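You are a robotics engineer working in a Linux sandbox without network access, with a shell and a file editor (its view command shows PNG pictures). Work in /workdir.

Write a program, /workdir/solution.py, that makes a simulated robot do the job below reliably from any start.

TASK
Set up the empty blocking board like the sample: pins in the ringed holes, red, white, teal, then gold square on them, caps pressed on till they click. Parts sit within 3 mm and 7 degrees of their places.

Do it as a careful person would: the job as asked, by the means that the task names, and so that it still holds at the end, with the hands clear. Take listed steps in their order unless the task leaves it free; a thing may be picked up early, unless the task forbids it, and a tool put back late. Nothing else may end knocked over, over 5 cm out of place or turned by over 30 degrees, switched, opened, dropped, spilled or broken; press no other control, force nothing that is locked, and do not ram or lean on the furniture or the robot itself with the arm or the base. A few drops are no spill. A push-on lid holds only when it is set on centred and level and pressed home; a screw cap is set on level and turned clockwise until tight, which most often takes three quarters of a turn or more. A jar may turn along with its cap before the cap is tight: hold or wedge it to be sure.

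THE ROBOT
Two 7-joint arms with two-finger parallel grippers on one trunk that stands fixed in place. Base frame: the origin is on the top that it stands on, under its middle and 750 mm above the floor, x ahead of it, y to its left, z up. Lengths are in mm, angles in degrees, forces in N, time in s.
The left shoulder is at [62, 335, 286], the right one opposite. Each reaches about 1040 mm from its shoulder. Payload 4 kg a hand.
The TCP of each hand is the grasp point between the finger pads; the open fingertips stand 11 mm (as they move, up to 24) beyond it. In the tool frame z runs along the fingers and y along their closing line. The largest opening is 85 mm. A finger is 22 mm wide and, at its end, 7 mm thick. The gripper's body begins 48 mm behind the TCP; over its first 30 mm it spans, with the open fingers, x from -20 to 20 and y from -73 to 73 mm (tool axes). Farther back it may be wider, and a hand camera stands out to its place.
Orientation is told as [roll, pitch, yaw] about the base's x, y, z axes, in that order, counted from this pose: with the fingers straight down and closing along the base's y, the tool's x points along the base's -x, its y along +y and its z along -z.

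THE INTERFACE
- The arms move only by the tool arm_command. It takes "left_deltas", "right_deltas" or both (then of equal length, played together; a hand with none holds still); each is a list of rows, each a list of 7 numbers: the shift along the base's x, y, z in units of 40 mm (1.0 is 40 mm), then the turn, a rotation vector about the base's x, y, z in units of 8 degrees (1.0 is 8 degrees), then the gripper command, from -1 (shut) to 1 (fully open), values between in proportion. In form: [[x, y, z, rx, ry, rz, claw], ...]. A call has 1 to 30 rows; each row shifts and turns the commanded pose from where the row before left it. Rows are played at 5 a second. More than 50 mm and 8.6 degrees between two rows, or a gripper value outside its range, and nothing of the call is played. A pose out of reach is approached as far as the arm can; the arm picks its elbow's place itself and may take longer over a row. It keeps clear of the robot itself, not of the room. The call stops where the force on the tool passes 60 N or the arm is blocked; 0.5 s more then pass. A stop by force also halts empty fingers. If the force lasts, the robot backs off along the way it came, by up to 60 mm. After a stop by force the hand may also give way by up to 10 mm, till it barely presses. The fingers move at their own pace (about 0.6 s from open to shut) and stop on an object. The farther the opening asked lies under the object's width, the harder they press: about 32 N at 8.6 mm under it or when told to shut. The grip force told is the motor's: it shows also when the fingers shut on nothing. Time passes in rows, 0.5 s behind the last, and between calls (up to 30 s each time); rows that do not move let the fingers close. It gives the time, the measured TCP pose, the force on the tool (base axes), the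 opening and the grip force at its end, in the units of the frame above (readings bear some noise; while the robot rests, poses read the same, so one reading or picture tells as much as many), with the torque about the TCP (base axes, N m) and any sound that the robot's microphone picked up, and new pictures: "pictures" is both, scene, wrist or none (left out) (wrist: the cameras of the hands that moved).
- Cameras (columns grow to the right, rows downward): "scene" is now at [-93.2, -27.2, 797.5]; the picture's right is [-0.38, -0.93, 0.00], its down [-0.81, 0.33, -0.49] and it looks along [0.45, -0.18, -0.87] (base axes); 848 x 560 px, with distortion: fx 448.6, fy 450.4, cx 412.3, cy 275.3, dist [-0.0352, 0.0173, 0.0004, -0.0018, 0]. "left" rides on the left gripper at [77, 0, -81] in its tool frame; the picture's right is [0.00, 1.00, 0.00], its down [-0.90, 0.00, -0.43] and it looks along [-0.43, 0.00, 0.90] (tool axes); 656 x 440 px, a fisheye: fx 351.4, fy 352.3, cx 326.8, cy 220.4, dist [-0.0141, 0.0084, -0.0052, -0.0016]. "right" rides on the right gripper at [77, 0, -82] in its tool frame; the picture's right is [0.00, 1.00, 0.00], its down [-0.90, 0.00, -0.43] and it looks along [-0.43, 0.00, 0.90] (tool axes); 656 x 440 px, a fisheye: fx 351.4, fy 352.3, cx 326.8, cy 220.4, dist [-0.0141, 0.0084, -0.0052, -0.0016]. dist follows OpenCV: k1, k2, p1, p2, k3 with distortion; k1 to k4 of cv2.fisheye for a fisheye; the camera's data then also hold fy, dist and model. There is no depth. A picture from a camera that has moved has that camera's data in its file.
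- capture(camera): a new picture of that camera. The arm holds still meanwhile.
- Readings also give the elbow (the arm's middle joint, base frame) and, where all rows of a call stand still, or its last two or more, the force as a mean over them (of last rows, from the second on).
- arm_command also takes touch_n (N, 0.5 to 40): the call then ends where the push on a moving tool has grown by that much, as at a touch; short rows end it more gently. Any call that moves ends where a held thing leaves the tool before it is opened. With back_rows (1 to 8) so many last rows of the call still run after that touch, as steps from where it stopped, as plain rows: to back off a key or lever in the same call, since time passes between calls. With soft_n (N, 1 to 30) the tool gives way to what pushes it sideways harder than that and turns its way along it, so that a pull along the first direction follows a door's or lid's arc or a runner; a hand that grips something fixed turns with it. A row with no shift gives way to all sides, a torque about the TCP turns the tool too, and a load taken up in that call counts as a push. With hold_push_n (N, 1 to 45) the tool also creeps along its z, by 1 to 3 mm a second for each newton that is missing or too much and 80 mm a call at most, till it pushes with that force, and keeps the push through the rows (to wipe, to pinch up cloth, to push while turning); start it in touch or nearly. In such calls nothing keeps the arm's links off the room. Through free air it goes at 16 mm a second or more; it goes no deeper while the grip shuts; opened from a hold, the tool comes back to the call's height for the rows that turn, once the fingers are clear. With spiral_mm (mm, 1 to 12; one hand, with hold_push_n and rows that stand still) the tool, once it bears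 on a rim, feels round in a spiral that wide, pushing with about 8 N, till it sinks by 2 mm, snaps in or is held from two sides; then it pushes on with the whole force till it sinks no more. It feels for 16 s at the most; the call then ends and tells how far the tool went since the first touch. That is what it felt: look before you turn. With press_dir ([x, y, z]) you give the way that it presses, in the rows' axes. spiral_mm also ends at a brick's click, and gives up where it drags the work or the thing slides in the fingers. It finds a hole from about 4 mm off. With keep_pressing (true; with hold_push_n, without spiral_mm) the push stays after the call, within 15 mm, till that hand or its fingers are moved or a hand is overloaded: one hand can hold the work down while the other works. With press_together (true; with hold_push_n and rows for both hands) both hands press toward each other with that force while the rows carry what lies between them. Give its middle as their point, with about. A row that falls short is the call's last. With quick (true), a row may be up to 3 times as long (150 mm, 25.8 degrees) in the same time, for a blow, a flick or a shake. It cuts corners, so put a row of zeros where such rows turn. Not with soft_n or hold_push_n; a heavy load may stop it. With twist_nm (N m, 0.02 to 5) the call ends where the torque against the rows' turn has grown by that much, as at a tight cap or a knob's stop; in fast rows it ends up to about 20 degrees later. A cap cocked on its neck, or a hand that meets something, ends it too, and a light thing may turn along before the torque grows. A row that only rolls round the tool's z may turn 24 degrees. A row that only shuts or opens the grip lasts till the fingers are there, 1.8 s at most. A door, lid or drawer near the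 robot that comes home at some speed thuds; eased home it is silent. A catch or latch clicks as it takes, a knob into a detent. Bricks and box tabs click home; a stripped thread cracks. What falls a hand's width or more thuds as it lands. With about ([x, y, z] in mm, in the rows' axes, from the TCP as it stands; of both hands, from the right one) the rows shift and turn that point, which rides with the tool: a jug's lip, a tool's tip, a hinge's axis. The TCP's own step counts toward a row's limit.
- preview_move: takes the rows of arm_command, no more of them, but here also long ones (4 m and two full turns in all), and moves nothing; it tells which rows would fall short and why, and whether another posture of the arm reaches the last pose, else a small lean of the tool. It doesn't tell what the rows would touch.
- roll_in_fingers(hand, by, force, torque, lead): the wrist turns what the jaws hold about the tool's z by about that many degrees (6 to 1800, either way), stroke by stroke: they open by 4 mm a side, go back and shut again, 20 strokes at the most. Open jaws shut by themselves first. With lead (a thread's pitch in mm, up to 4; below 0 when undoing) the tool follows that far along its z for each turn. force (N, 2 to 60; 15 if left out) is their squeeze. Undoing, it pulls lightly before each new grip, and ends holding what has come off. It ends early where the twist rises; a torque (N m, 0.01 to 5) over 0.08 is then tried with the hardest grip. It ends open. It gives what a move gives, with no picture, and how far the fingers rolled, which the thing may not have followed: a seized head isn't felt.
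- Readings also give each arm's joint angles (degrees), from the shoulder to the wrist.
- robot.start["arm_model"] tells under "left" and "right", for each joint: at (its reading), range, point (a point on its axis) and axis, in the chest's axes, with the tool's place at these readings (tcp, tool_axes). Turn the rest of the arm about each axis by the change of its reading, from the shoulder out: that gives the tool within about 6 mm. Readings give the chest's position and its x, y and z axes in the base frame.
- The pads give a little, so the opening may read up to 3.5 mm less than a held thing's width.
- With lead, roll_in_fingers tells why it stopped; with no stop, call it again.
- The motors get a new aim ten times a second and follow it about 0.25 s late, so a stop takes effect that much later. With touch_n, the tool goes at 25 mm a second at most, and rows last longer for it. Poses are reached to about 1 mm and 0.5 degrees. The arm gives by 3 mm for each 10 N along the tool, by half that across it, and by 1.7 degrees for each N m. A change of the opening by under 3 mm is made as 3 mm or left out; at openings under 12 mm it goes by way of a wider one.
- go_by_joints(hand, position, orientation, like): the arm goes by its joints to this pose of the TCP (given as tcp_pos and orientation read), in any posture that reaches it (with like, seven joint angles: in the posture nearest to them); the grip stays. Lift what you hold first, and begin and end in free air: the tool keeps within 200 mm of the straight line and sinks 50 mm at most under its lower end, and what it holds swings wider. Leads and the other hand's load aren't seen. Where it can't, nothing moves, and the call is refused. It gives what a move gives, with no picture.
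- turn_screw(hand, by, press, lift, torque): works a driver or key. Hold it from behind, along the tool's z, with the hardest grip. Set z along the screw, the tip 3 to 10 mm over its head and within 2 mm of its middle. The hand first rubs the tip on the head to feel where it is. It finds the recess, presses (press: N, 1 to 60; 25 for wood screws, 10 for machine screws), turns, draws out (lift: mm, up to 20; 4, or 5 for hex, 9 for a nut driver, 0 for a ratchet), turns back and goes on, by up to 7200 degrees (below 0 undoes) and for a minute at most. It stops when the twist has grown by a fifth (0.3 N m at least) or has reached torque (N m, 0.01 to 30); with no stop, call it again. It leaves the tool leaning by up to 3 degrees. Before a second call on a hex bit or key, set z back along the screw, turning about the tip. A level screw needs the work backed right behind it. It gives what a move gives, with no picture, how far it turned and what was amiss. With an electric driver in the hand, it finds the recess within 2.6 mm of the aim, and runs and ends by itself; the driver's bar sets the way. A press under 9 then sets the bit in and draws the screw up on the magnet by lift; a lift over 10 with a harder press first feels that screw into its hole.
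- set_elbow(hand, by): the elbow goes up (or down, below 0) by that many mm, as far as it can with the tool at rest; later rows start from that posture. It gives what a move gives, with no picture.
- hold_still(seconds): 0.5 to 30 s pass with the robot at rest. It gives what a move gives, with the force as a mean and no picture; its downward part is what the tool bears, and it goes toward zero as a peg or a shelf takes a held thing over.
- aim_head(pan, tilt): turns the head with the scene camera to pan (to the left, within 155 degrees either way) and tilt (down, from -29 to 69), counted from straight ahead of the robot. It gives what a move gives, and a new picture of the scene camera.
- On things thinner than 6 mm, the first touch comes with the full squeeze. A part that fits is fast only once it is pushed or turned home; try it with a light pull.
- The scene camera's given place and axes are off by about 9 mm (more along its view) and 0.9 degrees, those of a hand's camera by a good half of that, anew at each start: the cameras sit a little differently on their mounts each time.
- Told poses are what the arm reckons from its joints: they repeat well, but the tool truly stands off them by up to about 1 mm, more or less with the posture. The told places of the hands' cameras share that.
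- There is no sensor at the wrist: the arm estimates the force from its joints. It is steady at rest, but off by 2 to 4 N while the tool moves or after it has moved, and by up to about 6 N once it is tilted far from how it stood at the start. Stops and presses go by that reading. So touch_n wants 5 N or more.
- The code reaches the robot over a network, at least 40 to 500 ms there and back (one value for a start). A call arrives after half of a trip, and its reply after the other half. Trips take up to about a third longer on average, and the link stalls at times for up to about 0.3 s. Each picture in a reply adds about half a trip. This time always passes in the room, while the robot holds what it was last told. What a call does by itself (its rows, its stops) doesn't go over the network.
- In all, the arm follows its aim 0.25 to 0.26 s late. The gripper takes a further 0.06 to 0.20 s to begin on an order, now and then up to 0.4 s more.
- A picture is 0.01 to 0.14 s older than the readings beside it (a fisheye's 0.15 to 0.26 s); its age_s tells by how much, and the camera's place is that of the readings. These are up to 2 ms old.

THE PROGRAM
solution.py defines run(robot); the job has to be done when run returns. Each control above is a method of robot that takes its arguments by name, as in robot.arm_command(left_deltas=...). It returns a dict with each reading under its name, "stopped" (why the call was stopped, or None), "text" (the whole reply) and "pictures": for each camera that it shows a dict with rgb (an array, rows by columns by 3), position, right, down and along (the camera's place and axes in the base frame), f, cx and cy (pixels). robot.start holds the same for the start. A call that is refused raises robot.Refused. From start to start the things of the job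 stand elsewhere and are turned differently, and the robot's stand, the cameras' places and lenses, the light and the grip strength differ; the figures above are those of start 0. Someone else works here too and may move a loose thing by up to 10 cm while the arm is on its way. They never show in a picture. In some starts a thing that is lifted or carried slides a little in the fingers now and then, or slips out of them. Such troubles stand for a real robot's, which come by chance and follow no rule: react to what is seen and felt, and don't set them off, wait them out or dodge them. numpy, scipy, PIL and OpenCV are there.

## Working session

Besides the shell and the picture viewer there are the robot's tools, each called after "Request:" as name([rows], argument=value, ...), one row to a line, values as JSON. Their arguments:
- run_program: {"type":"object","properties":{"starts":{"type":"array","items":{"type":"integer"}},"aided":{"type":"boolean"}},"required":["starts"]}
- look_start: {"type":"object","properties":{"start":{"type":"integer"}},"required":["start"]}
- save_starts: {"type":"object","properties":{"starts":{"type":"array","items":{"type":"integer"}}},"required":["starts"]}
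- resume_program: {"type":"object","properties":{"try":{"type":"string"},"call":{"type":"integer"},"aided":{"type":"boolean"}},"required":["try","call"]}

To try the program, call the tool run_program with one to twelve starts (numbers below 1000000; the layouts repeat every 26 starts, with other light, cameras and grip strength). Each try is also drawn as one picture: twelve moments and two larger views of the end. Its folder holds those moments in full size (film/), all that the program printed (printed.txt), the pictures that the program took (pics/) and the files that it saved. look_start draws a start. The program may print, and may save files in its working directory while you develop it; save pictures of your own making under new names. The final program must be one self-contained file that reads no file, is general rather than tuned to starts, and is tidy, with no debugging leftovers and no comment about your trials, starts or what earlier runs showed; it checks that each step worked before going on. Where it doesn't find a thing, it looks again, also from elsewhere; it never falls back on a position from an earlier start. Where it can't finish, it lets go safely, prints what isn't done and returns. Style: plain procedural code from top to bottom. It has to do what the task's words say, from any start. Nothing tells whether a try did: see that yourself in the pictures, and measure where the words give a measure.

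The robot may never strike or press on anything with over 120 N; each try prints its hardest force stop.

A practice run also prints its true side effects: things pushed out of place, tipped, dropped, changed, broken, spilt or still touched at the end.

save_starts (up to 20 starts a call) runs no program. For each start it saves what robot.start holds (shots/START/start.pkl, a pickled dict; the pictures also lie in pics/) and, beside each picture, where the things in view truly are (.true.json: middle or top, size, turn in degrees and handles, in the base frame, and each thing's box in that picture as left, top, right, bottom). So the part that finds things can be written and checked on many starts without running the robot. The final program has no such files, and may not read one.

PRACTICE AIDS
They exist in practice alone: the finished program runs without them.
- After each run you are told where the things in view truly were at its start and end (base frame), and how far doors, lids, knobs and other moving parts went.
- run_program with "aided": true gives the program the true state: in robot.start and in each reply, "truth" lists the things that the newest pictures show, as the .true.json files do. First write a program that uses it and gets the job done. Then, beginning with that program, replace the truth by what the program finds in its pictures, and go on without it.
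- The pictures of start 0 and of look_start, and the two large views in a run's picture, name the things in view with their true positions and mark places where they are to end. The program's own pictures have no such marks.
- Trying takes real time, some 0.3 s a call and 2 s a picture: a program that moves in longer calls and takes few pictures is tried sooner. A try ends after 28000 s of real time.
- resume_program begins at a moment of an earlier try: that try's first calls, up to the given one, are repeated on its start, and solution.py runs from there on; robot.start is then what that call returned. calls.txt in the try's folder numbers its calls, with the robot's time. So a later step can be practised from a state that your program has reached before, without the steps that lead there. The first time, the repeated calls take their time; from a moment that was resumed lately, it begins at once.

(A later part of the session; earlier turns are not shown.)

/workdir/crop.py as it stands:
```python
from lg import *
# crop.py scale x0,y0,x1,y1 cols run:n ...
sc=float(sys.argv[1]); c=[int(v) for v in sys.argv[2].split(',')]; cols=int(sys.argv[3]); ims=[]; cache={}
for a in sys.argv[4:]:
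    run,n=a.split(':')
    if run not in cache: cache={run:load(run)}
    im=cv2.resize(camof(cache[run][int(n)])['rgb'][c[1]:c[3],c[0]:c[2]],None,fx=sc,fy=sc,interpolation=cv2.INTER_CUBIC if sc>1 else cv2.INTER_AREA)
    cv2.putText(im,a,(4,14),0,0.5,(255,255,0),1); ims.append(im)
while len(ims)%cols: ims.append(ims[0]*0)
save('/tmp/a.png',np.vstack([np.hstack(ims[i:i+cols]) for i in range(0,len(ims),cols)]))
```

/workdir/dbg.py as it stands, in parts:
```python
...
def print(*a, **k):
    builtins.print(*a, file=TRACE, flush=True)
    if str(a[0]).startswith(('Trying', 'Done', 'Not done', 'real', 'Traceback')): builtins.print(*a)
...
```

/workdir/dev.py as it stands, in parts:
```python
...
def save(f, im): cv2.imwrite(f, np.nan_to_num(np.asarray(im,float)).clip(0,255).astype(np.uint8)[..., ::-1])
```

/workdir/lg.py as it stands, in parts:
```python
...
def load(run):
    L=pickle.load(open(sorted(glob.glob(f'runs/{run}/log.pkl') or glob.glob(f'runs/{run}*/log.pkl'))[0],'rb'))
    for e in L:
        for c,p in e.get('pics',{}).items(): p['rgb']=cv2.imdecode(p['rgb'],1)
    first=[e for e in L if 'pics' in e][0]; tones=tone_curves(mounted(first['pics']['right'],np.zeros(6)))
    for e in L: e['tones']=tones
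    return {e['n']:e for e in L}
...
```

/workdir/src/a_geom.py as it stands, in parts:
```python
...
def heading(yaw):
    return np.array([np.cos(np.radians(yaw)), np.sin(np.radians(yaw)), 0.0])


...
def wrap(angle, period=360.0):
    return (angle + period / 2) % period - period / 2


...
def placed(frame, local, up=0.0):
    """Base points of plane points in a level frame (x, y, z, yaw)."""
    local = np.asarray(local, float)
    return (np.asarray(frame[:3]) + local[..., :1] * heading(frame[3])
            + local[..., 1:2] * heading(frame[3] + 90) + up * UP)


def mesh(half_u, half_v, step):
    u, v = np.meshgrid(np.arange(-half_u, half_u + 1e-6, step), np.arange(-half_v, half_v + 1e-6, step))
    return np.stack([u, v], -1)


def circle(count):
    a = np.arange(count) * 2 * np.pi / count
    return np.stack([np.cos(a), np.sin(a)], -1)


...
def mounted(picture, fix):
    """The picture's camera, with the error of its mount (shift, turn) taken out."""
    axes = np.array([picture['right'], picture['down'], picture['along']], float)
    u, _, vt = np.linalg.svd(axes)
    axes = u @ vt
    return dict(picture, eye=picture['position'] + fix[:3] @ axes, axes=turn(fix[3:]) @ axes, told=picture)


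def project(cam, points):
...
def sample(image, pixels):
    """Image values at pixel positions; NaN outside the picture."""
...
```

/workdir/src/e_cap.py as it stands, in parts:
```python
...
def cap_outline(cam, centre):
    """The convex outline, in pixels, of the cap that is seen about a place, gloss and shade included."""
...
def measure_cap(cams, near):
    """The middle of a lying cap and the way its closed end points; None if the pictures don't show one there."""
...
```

```bash
cd /workdir; cat src/n_look.py src/p_pins.py src/q_squares.py
```

```text
# ------------------------------------------------------------ looking round

LOOKOUTS = ((440, -190, 120), (510, 0, 240), (290, -350, 130), (620, -220, 160), (300, -60, 200))


def look():
    """A picture of the hand camera, with its colour cast and its mount's error taken out."""
    picture = dict(S['robot'].capture(camera='right')['pictures']['right'], opening=S['width'])
    if S['tones'] is None:
        S['tones'] = tone_curves(mounted(picture, S['fix']))
    return mounted(toned(picture, S['tones']), S['fix'])


def viewpoint(target, attitude, height):
    """The pose at a height from which the hand camera has the target in the middle of its picture."""
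    eye, sight = np.array([EYE, SIGHT]) @ tool_axes(attitude).T
    return np.asarray(target[:3], float) - eye + sight * (height + eye[2] - target[2]) / sight[2], attitude


def look_at(target, yaw, pitch=15.0, height=0.0):
    """A picture of a place, from as near to this attitude and height as is safe and within reach."""
    views = []
    for swerve in range(-180, 180, 20):
        for tilt in (0, -15, 15, -30):
            for extra in (0, 50, 110):
                pose = viewpoint(target, stance(yaw + swerve, pitch + tilt), max(height, clear_height()) + extra)
                views.append((abs(swerve) / 30 + abs(tilt) / 8 + extra / 15, [pose]))
    travel(*best_plan(views)[0])
    return look()


def lookouts(near=None, recall=False):
    """Pictures from high up, with the places they show: first of a given place, then of all the table.

    With recall, those taken before come first."""
    yield from S['overviews'][-2:] if recall else []
    first = [] if near is None else [(near[0], near[1], azimuth(near) + 180)]
    for x, y, yaw in first + list(LOOKOUTS):
        spot = np.array([x, y, 0.0])
        S['overviews'].append((look_at(spot + 40 * heading(yaw), yaw, 20.0, 280.0), spot))
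        yield S['overviews'][-1]


def seen_over(cam, point, frame, z):
    """How far from a frame's middle the line of sight to a point passes at height z."""
    if frame is None:
        return np.inf
    return apart(cam['eye'] + (point[:3] - cam['eye']) * (z - cam['eye'][2]) / (point[2] - cam['eye'][2]), frame)


def cap_spots(cam, z):
    """Where at height z a picture shows pink patches of a cap's size."""
    spots = [(on_level(cam, pixel, z), area) for pixel, area in cap_blobs(cam)]
    return [spot for spot, area in spots
            if spot[0] > 0 and 40 < area * (np.linalg.norm(spot - cam['eye']) / cam['f']) ** 2 < 650]


def note_sample(cam):
    """The sample is known by its caps, which stand in a square."""
    tops = np.reshape(cap_spots(cam, CAP_SEATED), (-1, 3))
    for row in apart(tops[:, None], tops[None]):
        sides = tops[np.abs(row - 2 * PITCH) < 5]
        if S['sample'] is None and len(sides) == 2 and abs(apart(*sides) - 2.83 * PITCH) < 7:
            S['sample'] = sides.mean(0)


def board_in(cam):
    """Whether a picture shows the board where it stood; its frame is refined on that."""
    fit = fit_board(cam, S['board'])
    if fit is None or len(fit[1]) < 6 or apart(fit[0], S['board']) > 3 or abs(fit[0][3] - S['board'][3]) > 2.5:
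        return False
    for way in np.round(circle(4)):
        beyond = np.r_[placed(fit[0], way * PITCH), fit[0][3]]
        if len(hole_centres(cam, beyond, np.nonzero(GRID @ way > PITCH)[0])[0]) >= 2:
            return False
    S['board'] = fit[0]
    return True


def find_board():
    """Find the board to be set up: at first the one with all its holes open, later the one near its old place."""
    known = S['board']
    for cam, spot in lookouts(known):
        note_sample(cam)
        for count, frame in grid_guesses(cam, spot, 230):
            if known is None and count < 22 or known is not None and apart(frame, known) > 160:
                continue
            frame[:3] = cam['eye'] + (frame[:3] - cam['eye']) * (BOARD_TOP - cam['eye'][2]) / (frame[2] - cam['eye'][2])
            if seen_over(cam, frame, S['sample'], BOARD_TOP) < 70:
                continue
            close = look_at(frame, S['aim'][1][2], 15.0)
            for _, guess in grid_guesses(close, frame, 30)[:1]:
                fit = fit_board(close, guess)
                if fit is not None and np.ptp(GRID[fit[1]], axis=0).min() == 4 * PITCH:
                    S['board'] = fit[0]
                    if known is not None:
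                        S['board'][3] = known[3] + wrap(fit[0][3] - known[3], 90)
                    return
    raise Missed('the board was not found')


def view_board(pose_of):
    """A picture that shows the board where it is known to be, from the pose that pose_of() gives for that place."""
    for _ in range(3):
        travel(*pose_of())
        cam = look()
        if S['held']:
            check_held()
        if board_in(cam):
            return cam
        find_board()
    raise Missed('the board does not show past the hand')


def calibrate():
    """Find the error of the hand camera's mount from views of the empty board."""
    find_board()
    views, side = [], azimuth(S['board'])
    for yaw, pitch, height, aside in ((180, 5, 110, 85), (245, 25, 105, 0), (240, -12, 180, 0), (180, 20, 210, 0),
                                      (180, 5, 110, -85), (110, 38, 105, 0), (110, -15, 105, 0)):
        travel(*viewpoint(S['board'][:3] + aside * heading(side + 90), stance(side + yaw, pitch), height))
        cam = look()
        for _, guess in grid_guesses(cam, S['board'], 20)[:1]:
            fit = fit_board(cam, guess)
            if fit is not None and len(fit[1]) >= 12:
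                views.append((cam['told'], *fit))
    if len(views) < 5:
        raise Missed('the board did not show in enough views')
    fix, board, worst = solve_mount(views)
    print('calibration', fix, board, worst, len(views))
    if worst > 2.0:
        raise Missed('the views of the board disagree')
    S.update(fix=fix, board=board, overviews=[(mounted(cam['told'], fix), spot) for cam, spot in S['overviews']])


def find_rack():
    """Refine the rack's frame on a picture from straight above."""
    known = S['rack']
    for frame in rack_candidates(known):
        for _ in range(2):
            cam = look_at(frame, frame[3] % 180 + 90, 24.0)
            score, guess = rack_guess(cam, frame, 100)
            if score < 0.6:
                break
            aimed, (frame, share) = frame, fit_block(cam, guess, RACK_HALF)
            print('rack', score, frame, share)
            if share > 0.5 and apart(frame, aimed) < 15:
                if known is not None:
                    frame[3] = known[3] + wrap(frame[3] - known[3], 180)
                S['rack'] = frame
                return
    raise Missed('the rack was not found')


def rack_candidates(known):
    if known is not None:
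        yield known
    for cam, spot in lookouts(known, known is None):
        score, frame = rack_guess(cam, spot, 230)
        if score > 0.6:
            yield frame


# ------------------------------------------------------------ setting pins

def take_pin():
    set_opening(30)
    find_rack()
    slot = S['slots'].pop(0)
    S['slots'].append(slot)
    foot = np.r_[placed(S['rack'], SLOTS[slot])[:2], PIN_IN_RACK]
    pose = foot + 66 * UP, stance(S['rack'][3] % 180 + 90)
    travel(*raised(pose, 28))
    close_in(pose, 'pin')
    grip(0)
    S.update(held='pin', point=(foot - S['at']) @ S['axes'] * [1, 0, 1], over=pose[1])
    if not still_held():
        grip(30)
        raise Missed('there was no pin in that place of the rack')
    S['slots'].remove(slot)
    move(pose[0] + 24 * UP, pace=8)


def set_pin():
    if not still_held():
        take_pin()
    attitude = S['over']
    forward = -heading(attitude[2])
    cam = view_board(lambda: holding_at(np.r_[(S['board'][:3] - 58 * forward)[:2], PIN_TOP + 16], attitude, S['point']))
    meant = S['at'] + S['axes'] @ S['point']
    foot = pin_foot(cam, meant, forward)
    print('in hand', None if foot is None else (foot - meant) @ S['axes'])
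    if foot is not None:
        # A pin that has slid along its length shows like one that hangs ahead or behind.
        ahead = (foot - meant) @ forward
        kept = 0.5 * ahead * (abs(ahead) < 1.3)
        foot = cam['eye'] + (foot - cam['eye']) * (1 + (kept - ahead) / ((foot - cam['eye']) @ forward))
        S['point'] = (np.r_[foot[:2], min(meant[2], foot[2])] - S['at']) @ S['axes']
    corner = max(S['open'], key=lambda k: placed(S['board'], CORNERS[k]) @ forward)
    mouth = placed(S['board'], CORNERS[corner])
    move(*holding_at(np.r_[mouth[:2], PIN_TOP + 12], attitude, S['point']))
    thread(mouth, attitude, 8, 1.3)
    if not feel(S['aim'][0] - 14 * UP, 6, 2.5):
        raise Missed('the pin met no bottom')
    check_held()
    grip(20)
    S['held'] = None
    S['open'].remove(corner)
    rise()


# ---------------------------------------------------------- laying squares

def stack_height(level):
    """The height of the underside of the square at this level of the stack."""
    return BOARD_TOP + level * SQUARE_THICK


def square_candidates(colour):
    if colour in S['squares']:
        yield S['squares'][colour]
    for cam, spot in lookouts(S['squares'].get(colour), colour not in S['squares']):
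        found = []
        for guess in square_guesses(cam, spot, 300, STAND_TOP + STITCH):
            if min(seen_over(cam, guess, frame, stack_height(3)) for frame in (S['sample'], S['board'])) > 40:
                frame, quality, name = fit_square(cam, guess)
                if quality > 0.35:
                    S['squares'][name] = frame
                    found += [frame] * (name == colour)
        yield from found


def find_square(colour):
    """The frame of a loose square, at the height of its underside."""
    for guess in square_candidates(colour):
        cam = look_at(guess, S['aim'][1][2], 20.0)
        frame, quality, name = fit_square(cam, guess, True)
        if quality > 0.55 and name == colour and frame[2] < stack_height(2):
            for floor in (0.0, STAND_TOP):
                if abs(frame[2] - STITCH - floor) < 4:
                    frame = fit_square(cam, np.r_[frame[:2], floor + STITCH, frame[3]])[0]
            S['squares'][colour] = frame
            return frame - [0, 0, STITCH, 0]
    raise Missed(f'the {colour} square was not found')


def board_view(attitude, point):
    """The pose from which the camera sees the board past a held square."""
    place, _ = holding_at(np.r_[S['board'][:2], PIN_TOP + 16], attitude, point)
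    return place + (45 + attitude[1]) * heading(attitude[2]), attitude


def take_square(colour, level):
    set_opening(68)
    square = find_square(colour)
    depth = 3.0 if square[2] == STAND_TOP else -1.0
    plans = []
    for pitch in (20, 10, 28, 36, 44, 0):
        for k in range(4):
            attitude = stance(square[3] + 90 * k, pitch)
            point = hold_point(attitude, 2 * SQUARE_HALF, 68, depth)
            pick = holding_at(square, attitude, point)
            for j in range(4):
                over = stance(S['board'][3] + 90 * j, pitch)
                end = holding_at(np.r_[S['board'][:2], stack_height(level)], over, point)
                cost = abs(pitch - 20) / 10 + abs(over[2] - attitude[2]) / 120
                plans.append((cost, [pick, board_view(over, point), end]))
    pick, _, end = best_plan(plans)
    travel(*raised(pick, 22))
    frame, quality, name = fit_square(look(), square + [0, 0, STITCH, 0])
    if quality < 0.35 or name != colour or apart(frame, square) > 4:
        raise Missed(f'the {colour} square no longer lies there')
    close_in(pick, 'square')
    grip(0)
    S.update(held='square', point=(square[:3] - S['at']) @ S['axes'] * [1, 0, 1], over=end[1])
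    check_held()
    move(pick[0] + 20 * UP, pace=10)


def square_with_board():
    """The attitude in which the held square lies square with the board."""
    return stance(S['over'][2] + wrap(S['board'][3] - S['over'][2], 90), S['over'][1])


def stacked(cam, level):
    """Whether a picture shows the right square on the pins, down at its level."""
    meant = np.r_[S['board'][:2], stack_height(level) + STITCH, S['board'][3]]
    frame, quality, name = fit_square(cam, meant, True)
    print('stack', frame - meant, quality, name)
    return quality > 0.35 and name == COLOURS[level] and apart(frame, meant) < 3.5 and abs(frame[2] - meant[2]) < 6


def lay_square(level):
    colour = COLOURS[level]
    if not still_held():
        take_square(colour, level)
    cam = view_board(lambda: board_view(square_with_board(), S['point']))
    attitude = square_with_board()
    meant = np.r_[S['at'] + S['axes'] @ S['point'] + STITCH * UP, S['attitude'][2], 0.0]
    seen, quality, _ = fit_pattern(cam, tilted, meant, np.array([0.3, 0.3, 0.6, 0.8, 2.0]))
    print('in hand', seen - meant, quality)
    if quality > 0.4:
        S['point'] = (seen[:3] - STITCH * UP - S['at']) @ S['axes']
        askew = seen[3] - meant[3]
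        attitude = attitude - [0, 0, askew * np.clip(abs(askew) - 1.5, 0, 1)]
    tops = np.r_[S['board'][:2], PIN_TOP]
    move(*holding_at(tops + 18 * UP, attitude, S['point']))
    thread(tops, attitude, 12, 1.8)
    feel(holding_at(np.r_[tops[:2], stack_height(level) + 1], attitude, S['point'])[0], 6, 4)
    check_held()
    grip(66)
    S['held'] = None
    rise()
    play(still(2))
    if not stacked(look(), level):
        raise Missed(f'the {colour} square does not lie on the pins')
```

```bash
cd /workdir; cat src/r_caps.py src/s_run.py; cat dbg.py full.py mk.sh; cat tcap.py mkcaps.py capv.py lg.py
```

```text
# ------------------------------------------------------------ fitting caps

CAP_GRIP, CAP_OPEN = 10.0, 23.0


def hand_points():
    """Points on the outside of the nearly shut hand and its camera, in the tool's frame."""
    points = []
    for z in np.arange(20, -100, -8.0):
        wide, thick = np.interp(-z, [-24, 27, 70], [21, 45, 67]), np.interp(-z, [0, 30, 70, 90], [12, 22, 24, 45])
        points += [(x, side * wide, z) for x in (-thick, 0, thick) for side in (-1, 1)]
        points += [(side * thick, y * wide, z) for y in (-0.5, 0.5) for side in (-1, 1) if z < 0]
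    points += [EYE + [x, y, z] for x in (-22, 0, 22) for y in (-30, -10, 10, 30) for z in (-20, 20)]
    return np.array(points)


def is_table(rgb):
    return (rgb.max(-1) < 125) & (np.ptp(rgb, axis=-1) < 0.2 * rgb.max(-1) + 7)


def crowding(poses):
    """For each pose, how many points of the hand lie where no picture has shown free air."""
    points = np.array([place + hand_points() @ tool_axes(attitude).T for place, attitude in poses])
    taken = points[..., 2] < TALLEST + 4
    known = np.zeros_like(taken)
    for cam in [cam for cam, _ in S['overviews'][-3:]] + S['views'][-3:]:
        pixels = project(cam, points)
        rgb = sample(cam['rgb'], pixels)
        shown = np.isfinite(rgb[..., 0]) & ~hidden_by_hand(cam, pixels)
        known |= shown
        taken &= ~(shown & (is_table(np.nan_to_num(rgb)) | (pinkness(np.nan_to_num(rgb)) > 0)))
    for frame, half in ((S['rack'], RACK_HALF), (S['board'], np.array([BOARD_HALF] * 2))):
        over = within(frame, points, half + 12)
        taken = np.where(over, within(frame, points, half) & (points[..., 2] < frame[2]), taken & known)
    taken |= within(S['board'], points, np.array([31.0, 31.0])) & (points[..., 2] < TALLEST + 2)
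    return taken.sum(-1)


def within(frame, points, half):
    local = (points - frame[:3]) @ np.array([heading(frame[3]), heading(frame[3] + 90)]).T
    return (np.abs(local) < half).all(-1)


def pin_tops():
    return placed(S['board'], CORNERS, PIN_TOP - BOARD_TOP)


def loose_caps(cam):
    """Where a picture shows caps that are not on a pin."""
    return [spot for spot in cap_spots(cam, CAP_R)
            if 150 < apart(spot, SHOULDER) < 830 and seen_over(cam, spot, S['sample'], CAP_SEATED) > 48
            and seen_over(cam, spot, pin_tops(), CAP_SEATED).min() > 10]


def cap_candidates():
    yield from list(S['caps'])
    for cam, _ in lookouts(S['lost']):
        S['caps'] = sorted(loose_caps(cam), key=lambda spot: apart(spot, S['rack']))
        yield from list(S['caps'])


def forget_cap(spot):
    S['caps'] = [other for other in S['caps'] if apart(other, spot) > 12]


def find_cap():
    """The middle of a loose cap and the way its closed end points."""
    for guess in cap_candidates():
        forget_cap(guess)
        yaw = azimuth(guess) + 180 + np.clip(S['aim'][1][2] - azimuth(guess) - 180, -70, 70)
        cams, pixels = [], []
        for pitch in (28.0, 0.0):
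            cam = look_at(guess, yaw, pitch)
            spots = [spot for spot in loose_caps(cam) if seen_over(cam, spot, guess, guess[2]) < 25]
            if not spots:
                break
            spot = min(spots, key=lambda spot: seen_over(cam, spot, guess, guess[2]))
            cams.append(cam)
            pixels.append(project(cam, spot))
            guess, yaw = on_level(cam, pixels[-1], guess[2]), S['aim'][1][2]
        else:
            S['views'] += cams
            cap = measure_cap(cams, crossing(cams, pixels))
            if cap is not None:
                S['caps'].insert(0, cap[0])
                return cap
    raise Missed('no loose cap was found')


def pink_at(cam, middle):
    """Whether a picture shows a cap's colour round a point."""
    patch = sample(cam['rgb'], project(cam, middle) + mesh(7, 7, 1) * cam['f'] / np.linalg.norm(middle - cam['eye']))
    r, g, b = np.moveaxis(np.nan_to_num(patch), -1, 0)
    return ((r > 1.2 * g + 8) & (b > 0.85 * g) | (np.minimum(r, b) > g + 4) & (g > 140)).mean() > 0.2


def regrasp_pose(middle, yaw):
    """The pose that takes a lying cap slantwise from behind its closed end, so that a quarter turn stands it up."""
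    attitude = stance(yaw + 180, -45)
    return holding_at(middle, attitude, hold_point(attitude, 2 * CAP_R, CAP_OPEN, 6.0))


def grasp_cap(pose, middle):
    travel(*raised(pose, 20))
    if not pink_at(look(), middle):
        raise Missed('the cap no longer lies there')
    close_in(pose, 'cap')
    grip(CAP_GRIP)
    S.update(held='cap', point=(middle - S['at']) @ S['axes'] * [1, 0, 1], slantwise=pose[1][1] < -40)
    check_held()
    forget_cap(middle)
    move(pose[0] + 16 * UP, pace=8)


def lay_on_rack(middle, yaw):
    """Move a cap onto the rack, turned so that it can be taken slantwise. Gives its new place."""
    rest = np.r_[S['rack'][:2], RACK_TOP + CAP_R]
    ways = azimuth(rest) + np.array([-110, -125, -95, -140, 110, 125, 95, 140])
    poses = [regrasp_pose(rest, way) for way in ways]
    costs = crowding(poses) + 0.1 * np.arange(len(ways)) + [100 * (not within_reach(*pose)) for pose in poses]
    way = ways[np.argmin(costs)]
    plans = []
    for flip in (0, 180):
        for pitch in (0, 10, -10, 20, -20, 30, -30):
            for roll in (0, 5, -5, 10, -10):
                attitude = stance(yaw + flip, pitch, roll)
                point = hold_point(attitude, 2 * CAP_R, CAP_OPEN, 5.7)
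                pick = holding_at(middle - heading(yaw), attitude, point)
                end = holding_at(rest - heading(way), stance(way + flip, pitch), point)
                plans.append((abs(pitch) / 12 + abs(roll) / 4, [pick, raised(pick, 95), end]))
    crowded = crowding([plan[1][0] for plan in plans])
    pick, _, end = best_plan([(cost + count, poses) for (cost, poses), count in zip(plans, crowded)])
    S['over'] = end[1]
    grasp_cap(pick, middle)
    return put_on_rack()


def put_on_rack():
    """Lay the held cap on a free part of the rack. Gives its place."""
    for _ in range(3):
        rests = placed(S['rack'], [(0, 0), (-45, 0), (45, 0)], CAP_R)
        travel(*raised(holding_at(rests[0], S['over'], S['point']), 70))
        cam = look()
        check_held()
        score, frame = rack_guess(cam, S['rack'], 60)
        print('rack score', score, frame - S['rack'])
        free = [rest for rest in rests if not any(pink_at(cam, rest + way * 8) for way in np.c_[circle(4), np.zeros(4)])]
        if score > 0.4 and apart(frame, S['rack']) < 10 and free:
            end = holding_at(free[0], S['over'], S['point'])
            path([raised(end, 30), raised(end, 8)], pace=25)
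            feel(end[0] - 2 * UP, 5, 2.5)
            grip(CAP_OPEN)
            S['held'] = None
            S['caps'].insert(0, free[0])
            move(S['aim'][0] + 22 * UP, pace=11)
            return free[0]
        find_rack()
    raise Missed('there is no place on the rack for the cap')


def take_cap():
    """Get a cap into the hand, slantwise."""
    if S['held']:
        middle = put_on_rack()
    else:
        set_opening(CAP_OPEN)
        middle = lay_on_rack(*find_cap())
    for _ in range(3):
        pose = viewpoint(middle, stance(azimuth(middle) + 70, 15), 62.0)
        path([raised(pose, 8), pose], rest=3)
        cam = look()
        S['views'].append(cam)
        cap = measure_cap([cam], middle)
        if cap is None:
            raise Missed('the cap did not stay on the rack')
        pose = regrasp_pose(*cap)
        if strain(*pose) < 0.9 and crowding([pose])[0] < 2:
            grasp_cap(pose, cap[0])
            return
        middle = lay_on_rack(*cap)
    raise Missed('the cap does not lie the right way')


def cap_attitude():
    return stance(azimuth(S['board']) + 100, 45)


def mount_cap():
    """Set a cap on the bare pin that is farthest ahead of the hand."""
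    if not (still_held() and S['slantwise']):
        take_cap()
    attitude = cap_attitude()
    forward = -heading(attitude[2])
    cam = view_board(lambda: holding_at(np.r_[(S['board'][:3] - 74 * forward)[:2], TALLEST + 24], attitude, S['point']))
    middle = S['at'] + S['axes'] @ S['point']
    outline = cap_outline(cam, middle)
    if outline is not None:
        x, misfit = fit_cap([cam], [outline], lambda x: (np.r_[x[:2], middle[2]], UP), [middle[:2]])[0]
        print('in hand', (np.r_[x[:2], middle[2]] - middle) @ np.array([forward, np.cross(UP, forward)]).T, x[2:], misfit)
        if misfit < 0.6:
            S['point'] = (np.r_[x[:2], middle[2]] - S['at']) @ S['axes']
    corner = max(S['bare'], key=lambda k: pin_tops()[k] @ forward)
    mouth = pin_tops()[corner] + CAP_HALF * UP
    move(*holding_at(mouth + 22 * UP, attitude, S['point']))
    thread(mouth, attitude, 5, 1.3)
    feel(S['aim'][0] - 7 * UP, 5, 1.5)
    print('left', (S['at'] + S['axes'] @ S['point'])[2] - CAP_SEATED, S['sounds'])
    check_held()
    grip(CAP_OPEN)
    S['held'] = None
    S['bare'].remove(corner)
    S['clicked'][corner] = 'snap' in S['sounds']
    rise()
    return corner


def press_cap(corner):
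    """Press a cap home with the shut fingertips."""
    set_opening(0)
    top = np.r_[pin_tops()[corner][:2], CAP_SEATED + CAP_HALF + tip_reach(0)]
    travel(top + 10 * UP, stance(cap_attitude()[2]), rest=1)
    for force in (10, 20, 32):
        S['sounds'] = ''
        touched = feel(top - (4 + 0.4 * force) * UP, force, 1.2)
        S['clicked'][corner] |= 'snap' in S['sounds']
        print('press', force, touched, S['at'][2] - top[2], S['sounds'])
        if S['clicked'][corner] or not touched:
            break
    rise()
    if not S['clicked'][corner]:
        raise Missed('a cap did not click')


# ----------------------------------------------------------------- the job

def park_other_arm(robot):
    place, attitude = np.array(robot.start['left_tcp_pos'], float), np.array(robot.start['left_orientation'], float)
    swerve = -bearing(place - SHOULDER * [1, -1, 1])
    end = np.array([420.0, 335.0, 340.0]), attitude + [0, 0, swerve]
    robot.arm_command(left_deltas=rows_between((place, attitude), end, 1.0, 40.0, 8.0))


def get_clear(miss):
    """Lift the hand over everything, whatever state it is in, and unwind an arm that is stuck."""
    stuck = isinstance(miss, Stuck)
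    for _ in range(3):
        try:
            rise(SAG * stuck)
            break
        except Missed:
            stuck = True
            forget_aim()
    if stuck:
        swing(*HOME)


def persist(step, *details):
    """Do a step, and again after each miss."""
    for left in range(5, -1, -1):
        try:
            return step(*details)
        except Missed as miss:
            if not left:
                raise
            print(f'Trying again: {miss}.')
            get_clear(miss)


def run(robot):
    S.update(robot=robot, fix=np.zeros(6), tones=None, claw=1.0, attitude=np.zeros(3), sounds='', held=None, lost=None,
             board=None, rack=None, sample=None, views=[], overviews=[], slots=[0, 1, 2, 3], open=[0, 1, 2, 3], squares={},
             caps=[], failed=[], bare=[0, 1, 2, 3], clicked=[False] * 4)
    scene = robot.start['pictures']['scene']
    note_sample(mounted(toned(scene, tone_curves(mounted(scene, S['fix']))), S['fix']))
    park_other_arm(robot)
    swing(*HOME)
    persist(calibrate)
    for _ in range(4):
        persist(set_pin)
    for level in range(4):
        persist(lay_square, level)
    for _ in range(4):
        persist(press_cap, persist(mount_cap))
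    look_at(S['board'], S['aim'][1][2], 20.0, 160.0)
    print('Done.')


import pickle, time, sys, traceback
np.set_printoptions(precision=2, suppress=True, linewidth=170)
LOG = []
TRACE = open('trace.txt', 'w')
import builtins
def print(*a, **k):
    builtins.print(*a, file=TRACE, flush=True)
    if str(a[0]).startswith(('Trying', 'Done', 'Not done', 'real', 'Traceback')): builtins.print(*a)
class Logged:
    def __init__(self, robot):
        self.r = robot; self.start = robot.start; self.Refused = robot.Refused; self.n = 0
    def __getattr__(self, name):
        def call(**kw):
            who = [f.name for f in traceback.extract_stack()[:-1] if f.name not in ('call', 'play', 'path', 'move', 'run', '<module>', 'persist', 'inner', '_run_code', '_run_module_as_main', 'run_path', '_run_module_code')][-3:]
            r = getattr(self.r, name)(**kw); self.n += 1
            e = dict(n=self.n, name=name, who=who, reply={k: v for k, v in r.items() if k not in ('pictures',)}, fix=S.get('fix'), at=S.get('at'), axes=S.get('axes'),
                     state={k: (np.array(v) if isinstance(v, np.ndarray) else v) for k, v in S.items() if k in ('board', 'rack', 'held', 'point', 'sample', 'aim')})
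            if r.get('pictures'):
                e['pics'] = {c: dict(p, rgb=cv2.imencode('.png', p['rgb'])[1]) for c, p in r['pictures'].items()}
            LOG.append(e)
            if name == 'preview_move':
                if 'would fall short' in r['text']: print('  #%d preview' % self.n, '/'.join(who), r['text'][:260].replace('\n', ' '))
            elif name == 'capture':
                print('  #%d capture' % self.n, '/'.join(who))
            elif 'right_tcp_pos' in r:
                print('  #%d' % self.n, '/'.join(who), 't', r['time_s'], r['right_tcp_pos'], r['right_orientation'], 'F', r['right_force'], 'w', r['right_gripper_width'], r['right_grasp_force'],
                      'J', [round(j) for j in r['right_joint angles']], (r['stopped'] or '')[:90], r.get('heard') or '', r['text'][-300:] if 'spiral_mm' in kw else '')
            return r
        return call
def dump():
    pickle.dump(LOG, open('log.pkl', 'wb'))
def logged(job):
    def inner(robot):
        t = time.time()
        try:
            job(Logged(robot))
        except Exception:
            print(traceback.format_exc()[-700:].join(['Traceback ', '']))
        finally:
            dump(); print('real', round(time.time() - t))
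    return inner
run = logged(run)
#!/bin/bash
# mk.sh exp.py : library + debug helpers + experiment
cat /workdir/src/[a-y]_*.py /workdir/dbg.py "$1" > /workdir/solution.py
from dev import *
import builtins
D,E=pickle.load(open('caps.pkl','rb'))
def fat(c): return dict(c,rgb=cv2.imdecode(c['png'],1))
if __name__=='__main__':
    import dev; last=[]
    measure_cap.__globals__['print']=lambda *a: last.append(a)
    rows=[]
    for i,d in enumerate(D):
        last.clear(); r=measure_cap([fat(c) for c in d['cams']],d['near']); t=d['t']
        if abs(t['tilt']-90)>10: print(i,d['run'],d['n'],'tilt',t['tilt'],r, last and last[0][3]); continue
        if r is None: print(i,d['run'],d['n'],len(d['cams']),'None',last and last[0][3]); continue
        e=r[0]-t['centre']; a=e@heading(r[1]); s=e@heading(r[1]+90); dy=wrap(r[1]-t['yaw'])
        rows.append((len(d['cams']),a,s,dy,last[0][3][0]))
        if np.hypot(a,s)>2.6 or abs(dy)>8: print(i,d['run'],d['n'],len(d['cams']),'along %.1f side %.1f dyaw %.0f'%(a,s,dy),last[0][3])
    rows=np.array(rows)
    for k in (1,2):
        q=rows[rows[:,0]==k]; print(k,len(q),np.percentile(np.abs(q[:,1:]),[50,90],axis=0).round(2).tolist())
from lg import *
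import re
D=[];E=[]
def slim(cam):
    c={k:v for k,v in cam.items() if k not in('told','rgb')}; c['png']=cv2.imencode('.png',cam['rgb'])[1]; return c
for d in sorted(sum([glob.glob(f'runs/{a}*') for a in sys.argv[1:]],[])):
    run=d[5:]; L=load(run+'/'[:0]); caps=[]
    for line in open(d+'/trace.txt'):
        m=re.match(r'\s+#(\d+) capture (\S+)',line)
        if m:
            caps.append((int(m[1]),m[2]))
            if m[2] in('take_cap/grasp_cap/look','mount_cap/view_board/look'):
                e=L[int(m[1])]; pose=e['state']['aim']
                mid=e['at']+e['axes']@e['state']['point'] if 'mount' in m[2] else pose[0]-20*UP+tool_axes(pose[1])@hold_point(pose[1],14,23,6)
                ts=truth(e,'pin cap')
                if ts: E.append(dict(run=run,n=e['n'],cam=slim(camof(e)),mid=mid,held='mount' in m[2],yaw=pose[1][2],t=min(ts,key=lambda t:np.linalg.norm(t['centre']-mid))))
        m=re.match(r'cap \[([^]]*)\]',line)
        if m:
            near=np.array(m[1].split(),float); use=caps[-1:] if 'take_cap/look' in caps[-1][1] else caps[-2:]
            ts=truth(L[use[-1][0]],'pin cap')
            if ts: D.append(dict(run=run,n=use[-1][0],cams=[slim(camof(L[n])) for n,_ in use],near=near,t=min(ts,key=lambda t:np.linalg.norm(t['centre']-near))))
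pickle.dump((D,E),open('caps.pkl','wb')); print(len(D),len(E))
from lg import *
# capv.py cols run:n ... : crops round the true cap nearest the picture's middle, with outline
cols=int(sys.argv[1]); ims=[]; cache={}
for a in sys.argv[2:]:
    run,n=a.split(':')
    if run not in cache: cache={run:load(run)}
    e=cache[run][int(n)]; cam=camof(e)
    t=min(truth(e,'pin cap'),key=lambda t:np.linalg.norm(project(cam,np.array(t['centre']))-[327,220])); c=np.array(t['centre'],float)
    sc=cam['f']/np.linalg.norm(c-cam['eye']); p=project(cam,c); pl=mesh(18,18,0.15)
    im=np.nan_to_num(sample(cam['rgb'],p+pl*sc)).astype(np.uint8).copy()
    o=cap_outline(cam,c)
    if o is not None:
        for q in cv2.approxPolyDP(((o-p)/sc+18).astype(np.float32)/0.15,0.5,True)[:,0]: cv2.circle(im,tuple(q.round().astype(int)),1,(0,255,0),-1)
    cv2.putText(im,a[4:],(4,14),0,0.45,(0,128,255),1); ims.append(im)
while len(ims)%cols: ims.append(ims[0]*0)
save('/tmp/a.png',np.vstack([np.hstack(ims[i:i+cols]) for i in range(0,len(ims),cols)]))
from dev import *
def load(run):
    L=pickle.load(open(sorted(glob.glob(f'runs/{run}/log.pkl') or glob.glob(f'runs/{run}*/log.pkl'))[0],'rb'))
    for e in L:
        for c,p in e.get('pics',{}).items(): p['rgb']=cv2.imdecode(p['rgb'],1)
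    first=[e for e in L if 'pics' in e][0]; tones=tone_curves(mounted(first['pics']['right'],np.zeros(6)))
    for e in L: e['tones']=tones
    return {e['n']:e for e in L}
def camof(e,fix=None): return mounted(dict(toned(e['pics']['right'],e['tones']),opening=e['reply'].get('right_gripper_width',30)), e['fix'] if fix is None else fix)
def truth(e,name): return [t for t in e['reply'].get('truth') or [] if t['name']==name]
if __name__=='__main__':
    L=load(sys.argv[1]); sc=float(sys.argv[2]); c=[int(v) for v in sys.argv[3].split(',')]; cols=int(sys.argv[4])
    ns=[int(k) for k in sys.argv[5:]] or [n for n in L if 'pics' in L[n]]
    ims=[]
    for k in ns:
        im=cv2.resize(L[k]['pics']['right']['rgb'][c[1]:c[3],c[0]:c[2]],None,fx=sc,fy=sc,interpolation=cv2.INTER_CUBIC if sc>1 else cv2.INTER_AREA)
        cv2.putText(im,str(k),(4,14),0,0.5,(255,255,0),1); ims.append(im)
    while len(ims)%cols: ims.append(ims[0]*0)
    save('/tmp/a.png',np.vstack([np.hstack(ims[i:i+cols]) for i in range(0,len(ims),cols)]))
```

```bash
cd /workdir; cat dev.py ed.py pr.sh stats.py moved.py; ls runs | tail -40; ls; du -sh runs; nproc; free -g
```

```text
import glob, pickle, time, sys, json, os
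for f in sorted(glob.glob('/workdir/src/[a-y]_*.py')): exec(compile(open(f).read(), f, 'exec'))
np.set_printoptions(precision=2, suppress=True, linewidth=170)
def save(f, im): cv2.imwrite(f, np.nan_to_num(np.asarray(im,float)).clip(0,255).astype(np.uint8)[..., ::-1])
def sub(f,a,b,cnt=1):
    f='/workdir/'+f; s=open(f).read(); assert a in s,(f,a); open(f,'w').write(s.replace(a,b,cnt))
def cut(f,a,b,new):
    f='/workdir/'+f; s=open(f).read(); i=s.index(a); j=s.index(b,i) if b else len(s); open(f,'w').write(s[:i]+new+s[j:])
#!/bin/bash
# pr.sh run : compact print
sed -E 's/ J \[[^]]*\]//; s/stopped in row ([0-9]+) \(right hand\): the force on the tool changed.*the  ?/TOUCH /; s/, /,/g' /workdir/runs/$1*/trace.txt | cut -c1-200
from lg import *
import re
names={'pin':'blocking pin','square':'granny square','cap':'pin cap'}
for d in sorted(glob.glob(f'runs/{sys.argv[1]}*')):
    L=pickle.load(open(d+'/log.pkl','rb')); T=open(d+'/trace.txt').read()
    slides=[]
    for e in L:
        h=e['state'].get('held')
        if 'pics' in e and h and e['reply'].get('truth'):
            p=e['at']+e['axes']@e['state']['point']+[0,0,{'pin':32,'square':3,'cap':0}[h]]
            ts=[t for t in e['reply']['truth'] if t['name']==names[h]]
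            if ts:
                t=min(ts,key=lambda t:np.linalg.norm(t['centre']-p)); dd=np.array(t['centre'])-p
                if np.linalg.norm(dd)>3.5: slides.append('%s#%d %s t%d'%(h,e['n'],dd.round().astype(int).tolist(),t['tilt']))
    el=[e['reply']['right_elbow'][2] for e in L if 'right_elbow' in e['reply']]
    pecks=len(re.findall(r'^thread.*True',T,re.M)); st=[float(x) for x in re.findall(r'^stack .*\] ([\d.]+)',T,re.M)]
    F=max(np.linalg.norm(e['reply']['right_force']) for e in L if 'right_force' in e['reply'])
    snd=[e['reply']['heard'] for e in L if e['reply'].get('heard')]
    print(d[5:],'pecks',pecks,'stackq %.2f'%min(st or [0]),'elbow %d'%min(el),'F %d'%F,'swings',T.count('/swing t'),'refused',T.count('refused'),'prev',T.count(' preview '),'regr',T.count('put_on_rack/grip'),{s:snd.count(s) for s in snd},slides)
from lg import *
for d in sorted(sum([glob.glob(f'runs/{a}*') for a in sys.argv[1:]],[])):
    L=pickle.load(open(d+'/log.pkl','rb')); s=int(d.split('start')[1])%26
    init=[]
    for f in glob.glob(f'shots/{s}/pics/*.true.json'):
        T=json.load(open(f)); init+=T if isinstance(T,list) else T['things']
    out={}
    for e in L:
        for t in e['reply'].get('truth') or []:
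            c=np.array(t['centre'])
            if t['name'] in('pin cap','granny square') and c[2]<21 or t['name'] in ('blocking board','pin rack','drying stand','rubber stamp'):
                same=[u for u in init if u['name']==t['name']]
                if same and min(np.linalg.norm(c-u['centre']) for u in same)>4:
                    out.setdefault((t['name'],tuple((c/4).round())),'%s#%d %s %s'%(t['name'],e['n'],c.round().astype(int).tolist(),e['who'][0]))
    print(d[5:],list(out.values()))
013_start4
013_start5
013_start6
013_start7
013_start8
014_start10
014_start2
014_start4
014_start5
014_start6
014_start9
015_start0
015_start12
015_start5
015_start6
016_start101
016_start103
016_start107
016_start108
016_start111
016_start113
016_start114
016_start115
016_start116
016_start117
017_start12
017_start20
017_start5
018_start209
018_start210
018_start216
018_start222
018_start223
018_start224
018_start225
018_start226
018_start227
018_start228
018_start229
018_start230
cam0.py
caps.pkl
capv.py
crop.py
dbg.py
dev.py
e1.py
e2.py
e3.py
e4.py
e5.py
ed.py
full.py
inhand.py
lg.py
lib0.py
mk.sh
mkcaps.py
mont.py
moved.py
old
pics
pr.sh
runs
shots
show.py
solution.py
src
start0
stats.py
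summ.py
t1.py
t10.py
t2.py
t3.py
t4.py
t5.py
t6.py
t7.py
t8.py
t9.py
tcap.py
tik.py
tsq.py
2.6G	runs
2
               total        used        free      shared  buff/cache   available
Mem:               3           0           2           0           0           3
Swap:              0           0           0
```

View /workdir/start0/pics/000_scene.png

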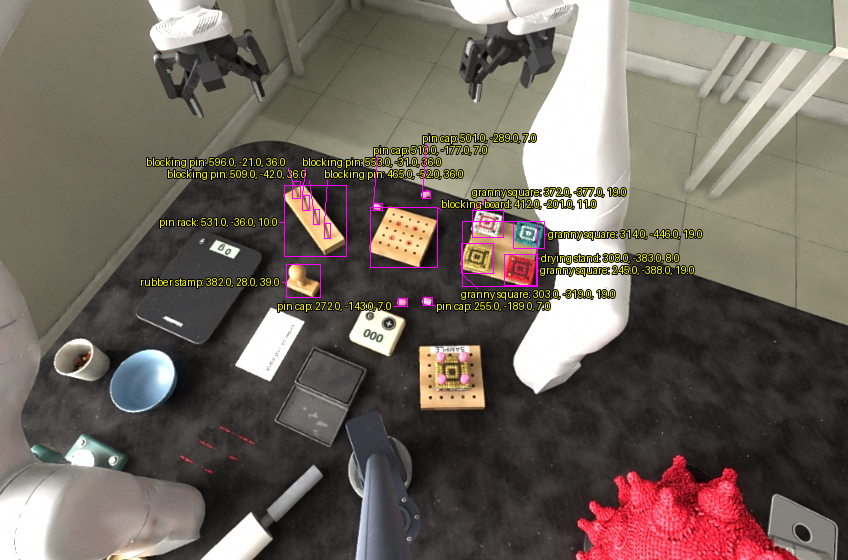

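```bash
cd /workdir; cat > tcap.py <<'E'
from dev import *
D,E=pickle.load(open('caps.pkl','rb'))
def fat(c): return dict(c,rgb=cv2.imdecode(c['png'],1))
def true_yaw(d):
    return d['t']['yaw']
if __name__=='__main__':
    last=[]
    measure_cap.__globals__['print']=lambda *a: last.append(a)
    rows=[]; out=[]
    for i,d in enumerate(D):
        last.clear(); r=measure_cap([fat(c) for c in d['cams']],d['near']); t=d['t']
        if abs(t['tilt']-90)>10: out.append('%d %s:%d tilt %d %s'%(i,d['run'],d['n'],t['tilt'],r and 'ACCEPTED')); continue
        if r is None: out.append('%d %s:%d v%d None %s'%(i,d['run'],d['n'],len(d['cams']),last and last[0][3][:1])); continue
        e=r[0]-t['centre']; a=e@heading(r[1]); s=e@heading(r[1]+90); fresh=t['centre'][2]<12
        dy=wrap(r[1]-t['yaw'],360 if fresh else 90)
        rows.append((len(d['cams']),a,s,dy,last[0][3][0]))
        if np.hypot(a,s)>2.6 or abs(dy)>8: out.append('%d %s:%d v%d along %.1f side %.1f dyaw %.0f %s'%(i,d['run'],d['n'],len(d['cams']),a,s,dy,last[0][3][:1]))
    print('\n'.join(out[:45]),len(out))
    rows=np.array(rows)
    for k in (1,2):
        q=rows[rows[:,0]==k]; print(k,len(q),np.percentile(np.abs(q[:,1:]),[50,90],axis=0).round(2).tolist())
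E
time python3 tcap.py; python3 -c "
from tcap import *
print(D[0]['t'], D[1]['t'])"
```

```text
16 015_start5:222 v2 None [0.95]
23 015_start5:320 v2 None [0.96]
27 015_start5:395 v2 None [0.95]
30 015_start5:451 v2 None [1.18]
46 015_start6:289 v2 None [0.99]
49 015_start6:347 v2 None [1.07]
53 015_start6:429 v2 along -0.8 side -0.5 dyaw -91 [0.37]
63 016_start103:218 v2 along 0.7 side 1.9 dyaw 178 [0.58]
66 016_start103:283 v2 along 4.0 side -1.5 dyaw -178 [0.83]
70 016_start103:386 v2 along 1.6 side 1.5 dyaw -11 [0.69]
110 016_start114:349 v2 None [0.91]
144 018_start209:335 v1 along 2.5 side 0.1 dyaw 9 [0.66]
152 018_start210:390 v2 along 0.9 side -0.0 dyaw -90 [0.41]
180 018_start223:342 v2 along -0.0 side -0.4 dyaw -90 [0.34]
192 018_start225:210 v2 along 1.8 side -0.2 dyaw -180 [0.46]
194 018_start225:256 v2 along 1.5 side -0.2 dyaw 178 [0.64]
201 018_start226:207 v2 along 0.0 side 0.4 dyaw 178 [0.82]
235 018_start230:213 v2 None [1.01]
236 018_start230:221 v2 None [1.14]
238 018_start230:247 v1 along 0.3 side 0.6 dyaw 18 [0.83]
240 018_start230:283 v1 None [1.07]
241 018_start230:292 v2 None [1.57]
242 018_start230:300 v2 along 1.1 side 0.9 dyaw 166 [0.78]
243 018_start230:318 v1 None [1.05]
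244 018_start230:328 v2 None [1.44]
245 018_start230:340 v2 None [1.61]
246 018_start230:348 v2 None [0.93]
249 018_start230:406 tilt 180 None
251 018_start230:433 v1 None [1.15]
252 018_start230:443 v2 None [1.92]
253 018_start230:455 v2 None [1.45]
254 018_start230:492 tilt 180 None
255 018_start230:500 v2 None [4.06]
256 018_start230:508 v2 None [1.53]
257 018_start230:524 tilt 180 None
258 018_start230:532 v2 None [1.79]
259 018_start230:561 tilt 180 None
260 018_start230:569 v2 None [1.79]
261 018_start230:581 v2 None [1.94]
262 018_start230:594 tilt 180 None
263 018_start230:602 v2 None [1.87]
264 018_start230:615 v2 None [1.54]
265 018_start230:644 tilt 180 None
266 018_start230:652 v2 None [2.2]
267 018_start230:668 tilt 180 None 54
1 120 [[0.65, 0.59, 1.19, 0.18], [1.41, 1.34, 3.08, 0.26]]
2 115 [[0.67, 0.55, 1.29, 0.4], [1.38, 1.25, 7.46, 0.76]]
{'name': 'pin cap', 'centre': [510.0, -177.0, 7.0], 'size': [14.0, 14.0, 17.0], 'yaw': -140.0, 'tilt': 90, 'foot_top_z': [0.0, 14.0]} {'name': 'pin cap', 'centre': [532.0, -36.0, 27.0], 'size': [14.0, 14.0, 17.0], 'yaw': 52.0, 'tilt': 90, 'foot_top_z': [18.0, 35.0]}
real	1m9.090s
user	1m8.407s
sys	0m0.862s
```

```bash
cd /workdir; cat > capd.py <<'E'
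from tcap import *
# capd.py cols i ... : crops of the D cases, raw
cols=int(sys.argv[1]); ims=[]
for a in sys.argv[2:]:
    d=D[int(a)]
    for c in d['cams']:
        cam=fat(c); m=np.array(d['t']['centre'],float)
        sc=cam['f']/np.linalg.norm(m-cam['eye']); p=project(cam,m); pl=mesh(18,18,0.22)
        im=np.nan_to_num(sample(cam['rgb'],p+pl*sc)).astype(np.uint8).copy()
        o=cap_outline(cam,d['near'])
        if o is not None and not os.environ.get('RAW'):
            for q in cv2.approxPolyDP(((o-p)/sc+18).astype(np.float32)/0.22,0.5,True)[:,0]: cv2.circle(im,tuple(q.round().astype(int)),1,(0,255,0),-1)
        cv2.putText(im,a,(4,14),0,0.45,(0,128,255),1); ims.append(im)
while len(ims)%cols: ims.append(ims[0]*0)
save('/tmp/a.png',np.vstack([np.hstack(ims[i:i+cols]) for i in range(0,len(ims),cols)]))
E
python3 capd.py 8 16 23 30 46 49 63 66 70 110 192 194 201 235 236 241 242 144 238 240 243 244 245 246 249 251 20 100
```

```text
(no output)
```

View /tmp/a.png

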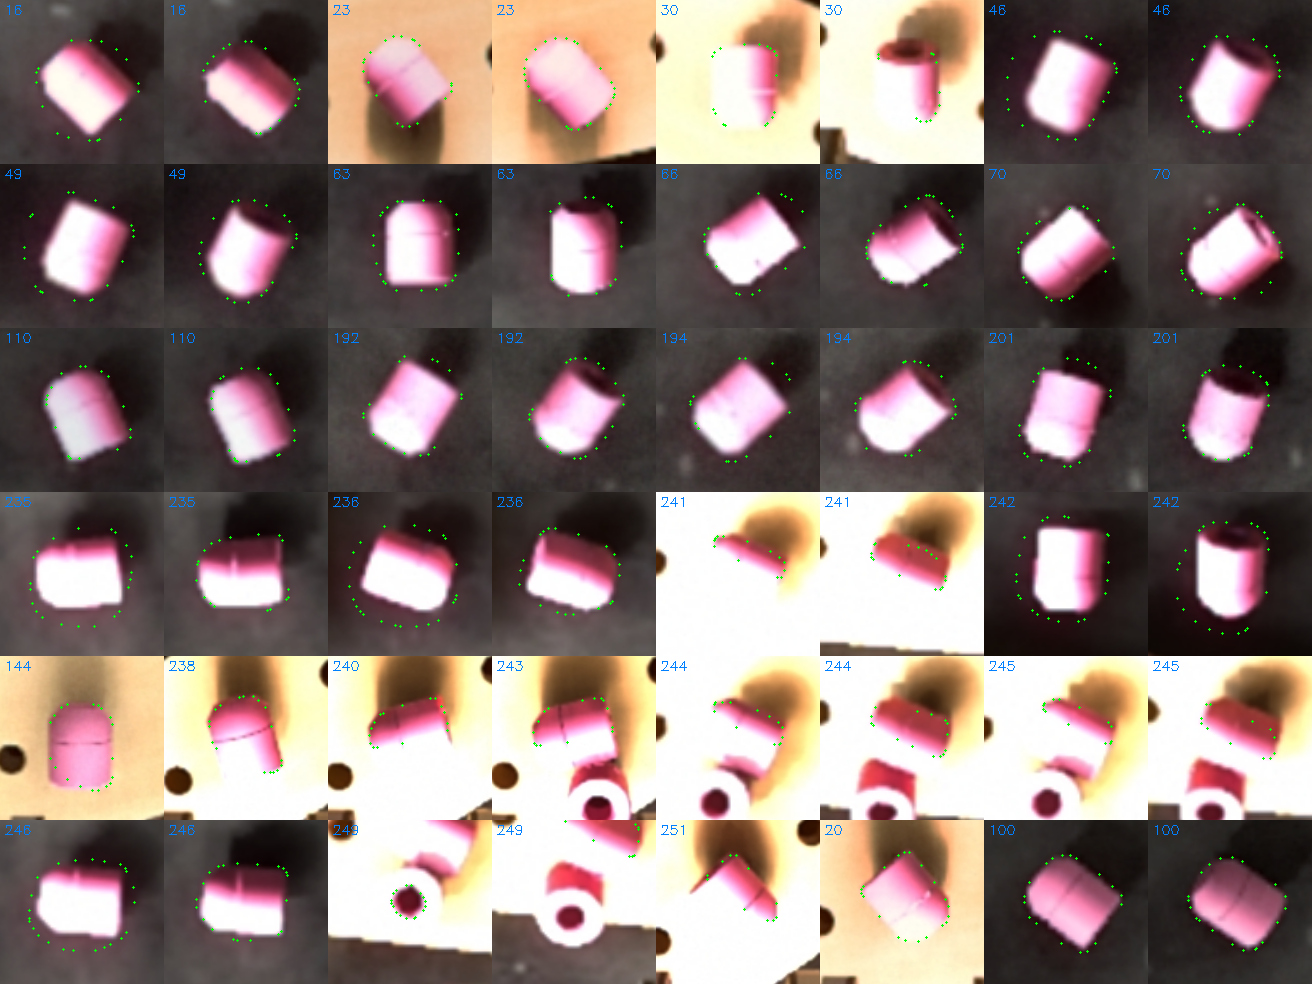

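```bash
cd /workdir; cat > texp.py <<'E'
from lg import *
for run in ('018_start230','015_start5'):
    L=load(run); out=[]
    for n,e in L.items():
        if 'pics' in e:
            cam=mounted(e['pics']['right'],e['fix']); rgb=cam['rgb']
            px=project(cam,placed([430,-150,0,0],mesh(180,250,6))); v=sample(rgb,px); v=v[np.isfinite(v[...,0])&(px[...,1]<235)]
            lo,hi=np.percentile(v.sum(1),[10,40]); t=v[(v.sum(1)>=lo)&(v.sum(1)<=hi)].mean()
            out.append((n,int(t),int(rgb.mean()),int(100*(rgb.min(-1)>245).mean())))
    print(run,out[::3])
E
python3 texp.py; python3 crop.py 0.66 0,0,656,440 3 018_start230:247 018_start230:283 018_start230:292 018_start230:239 015_start5:320 015_start5:451
```

```text
Traceback (most recent call last):
  File "/workdir/texp.py", line 8, in <module>
    lo,hi=np.percentile(v.sum(1),[10,40]); t=v[(v.sum(1)>=lo)&(v.sum(1)<=hi)].mean()
          ~~~~~~~~~~~~~^^^^^^^^^^^^^^^^^^
IndexError: index -1 is out of bounds for axis 0 with size 0
Traceback (most recent call last):
  File "/workdir/crop.py", line 7, in <module>
    im=cv2.resize(camof(cache[run][int(n)])['rgb'][c[1]:c[3],c[0]:c[2]],None,fx=sc,fy=sc,interpolation=cv2.INTER_CUBIC if sc>1 else cv2.INTER_AREA)
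                  ~~~~~^^^^^^^^^^^^^^^^^^^^
  File "/workdir/lg.py", line 9, in camof
    def camof(e,fix=None): return mounted(dict(toned(e['pics']['right'],e['tones']),opening=e['reply'].get('right_gripper_width',30)), e['fix'] if fix is None else fix)
                                                     ~^^^^^^^^
KeyError: 'pics'
```

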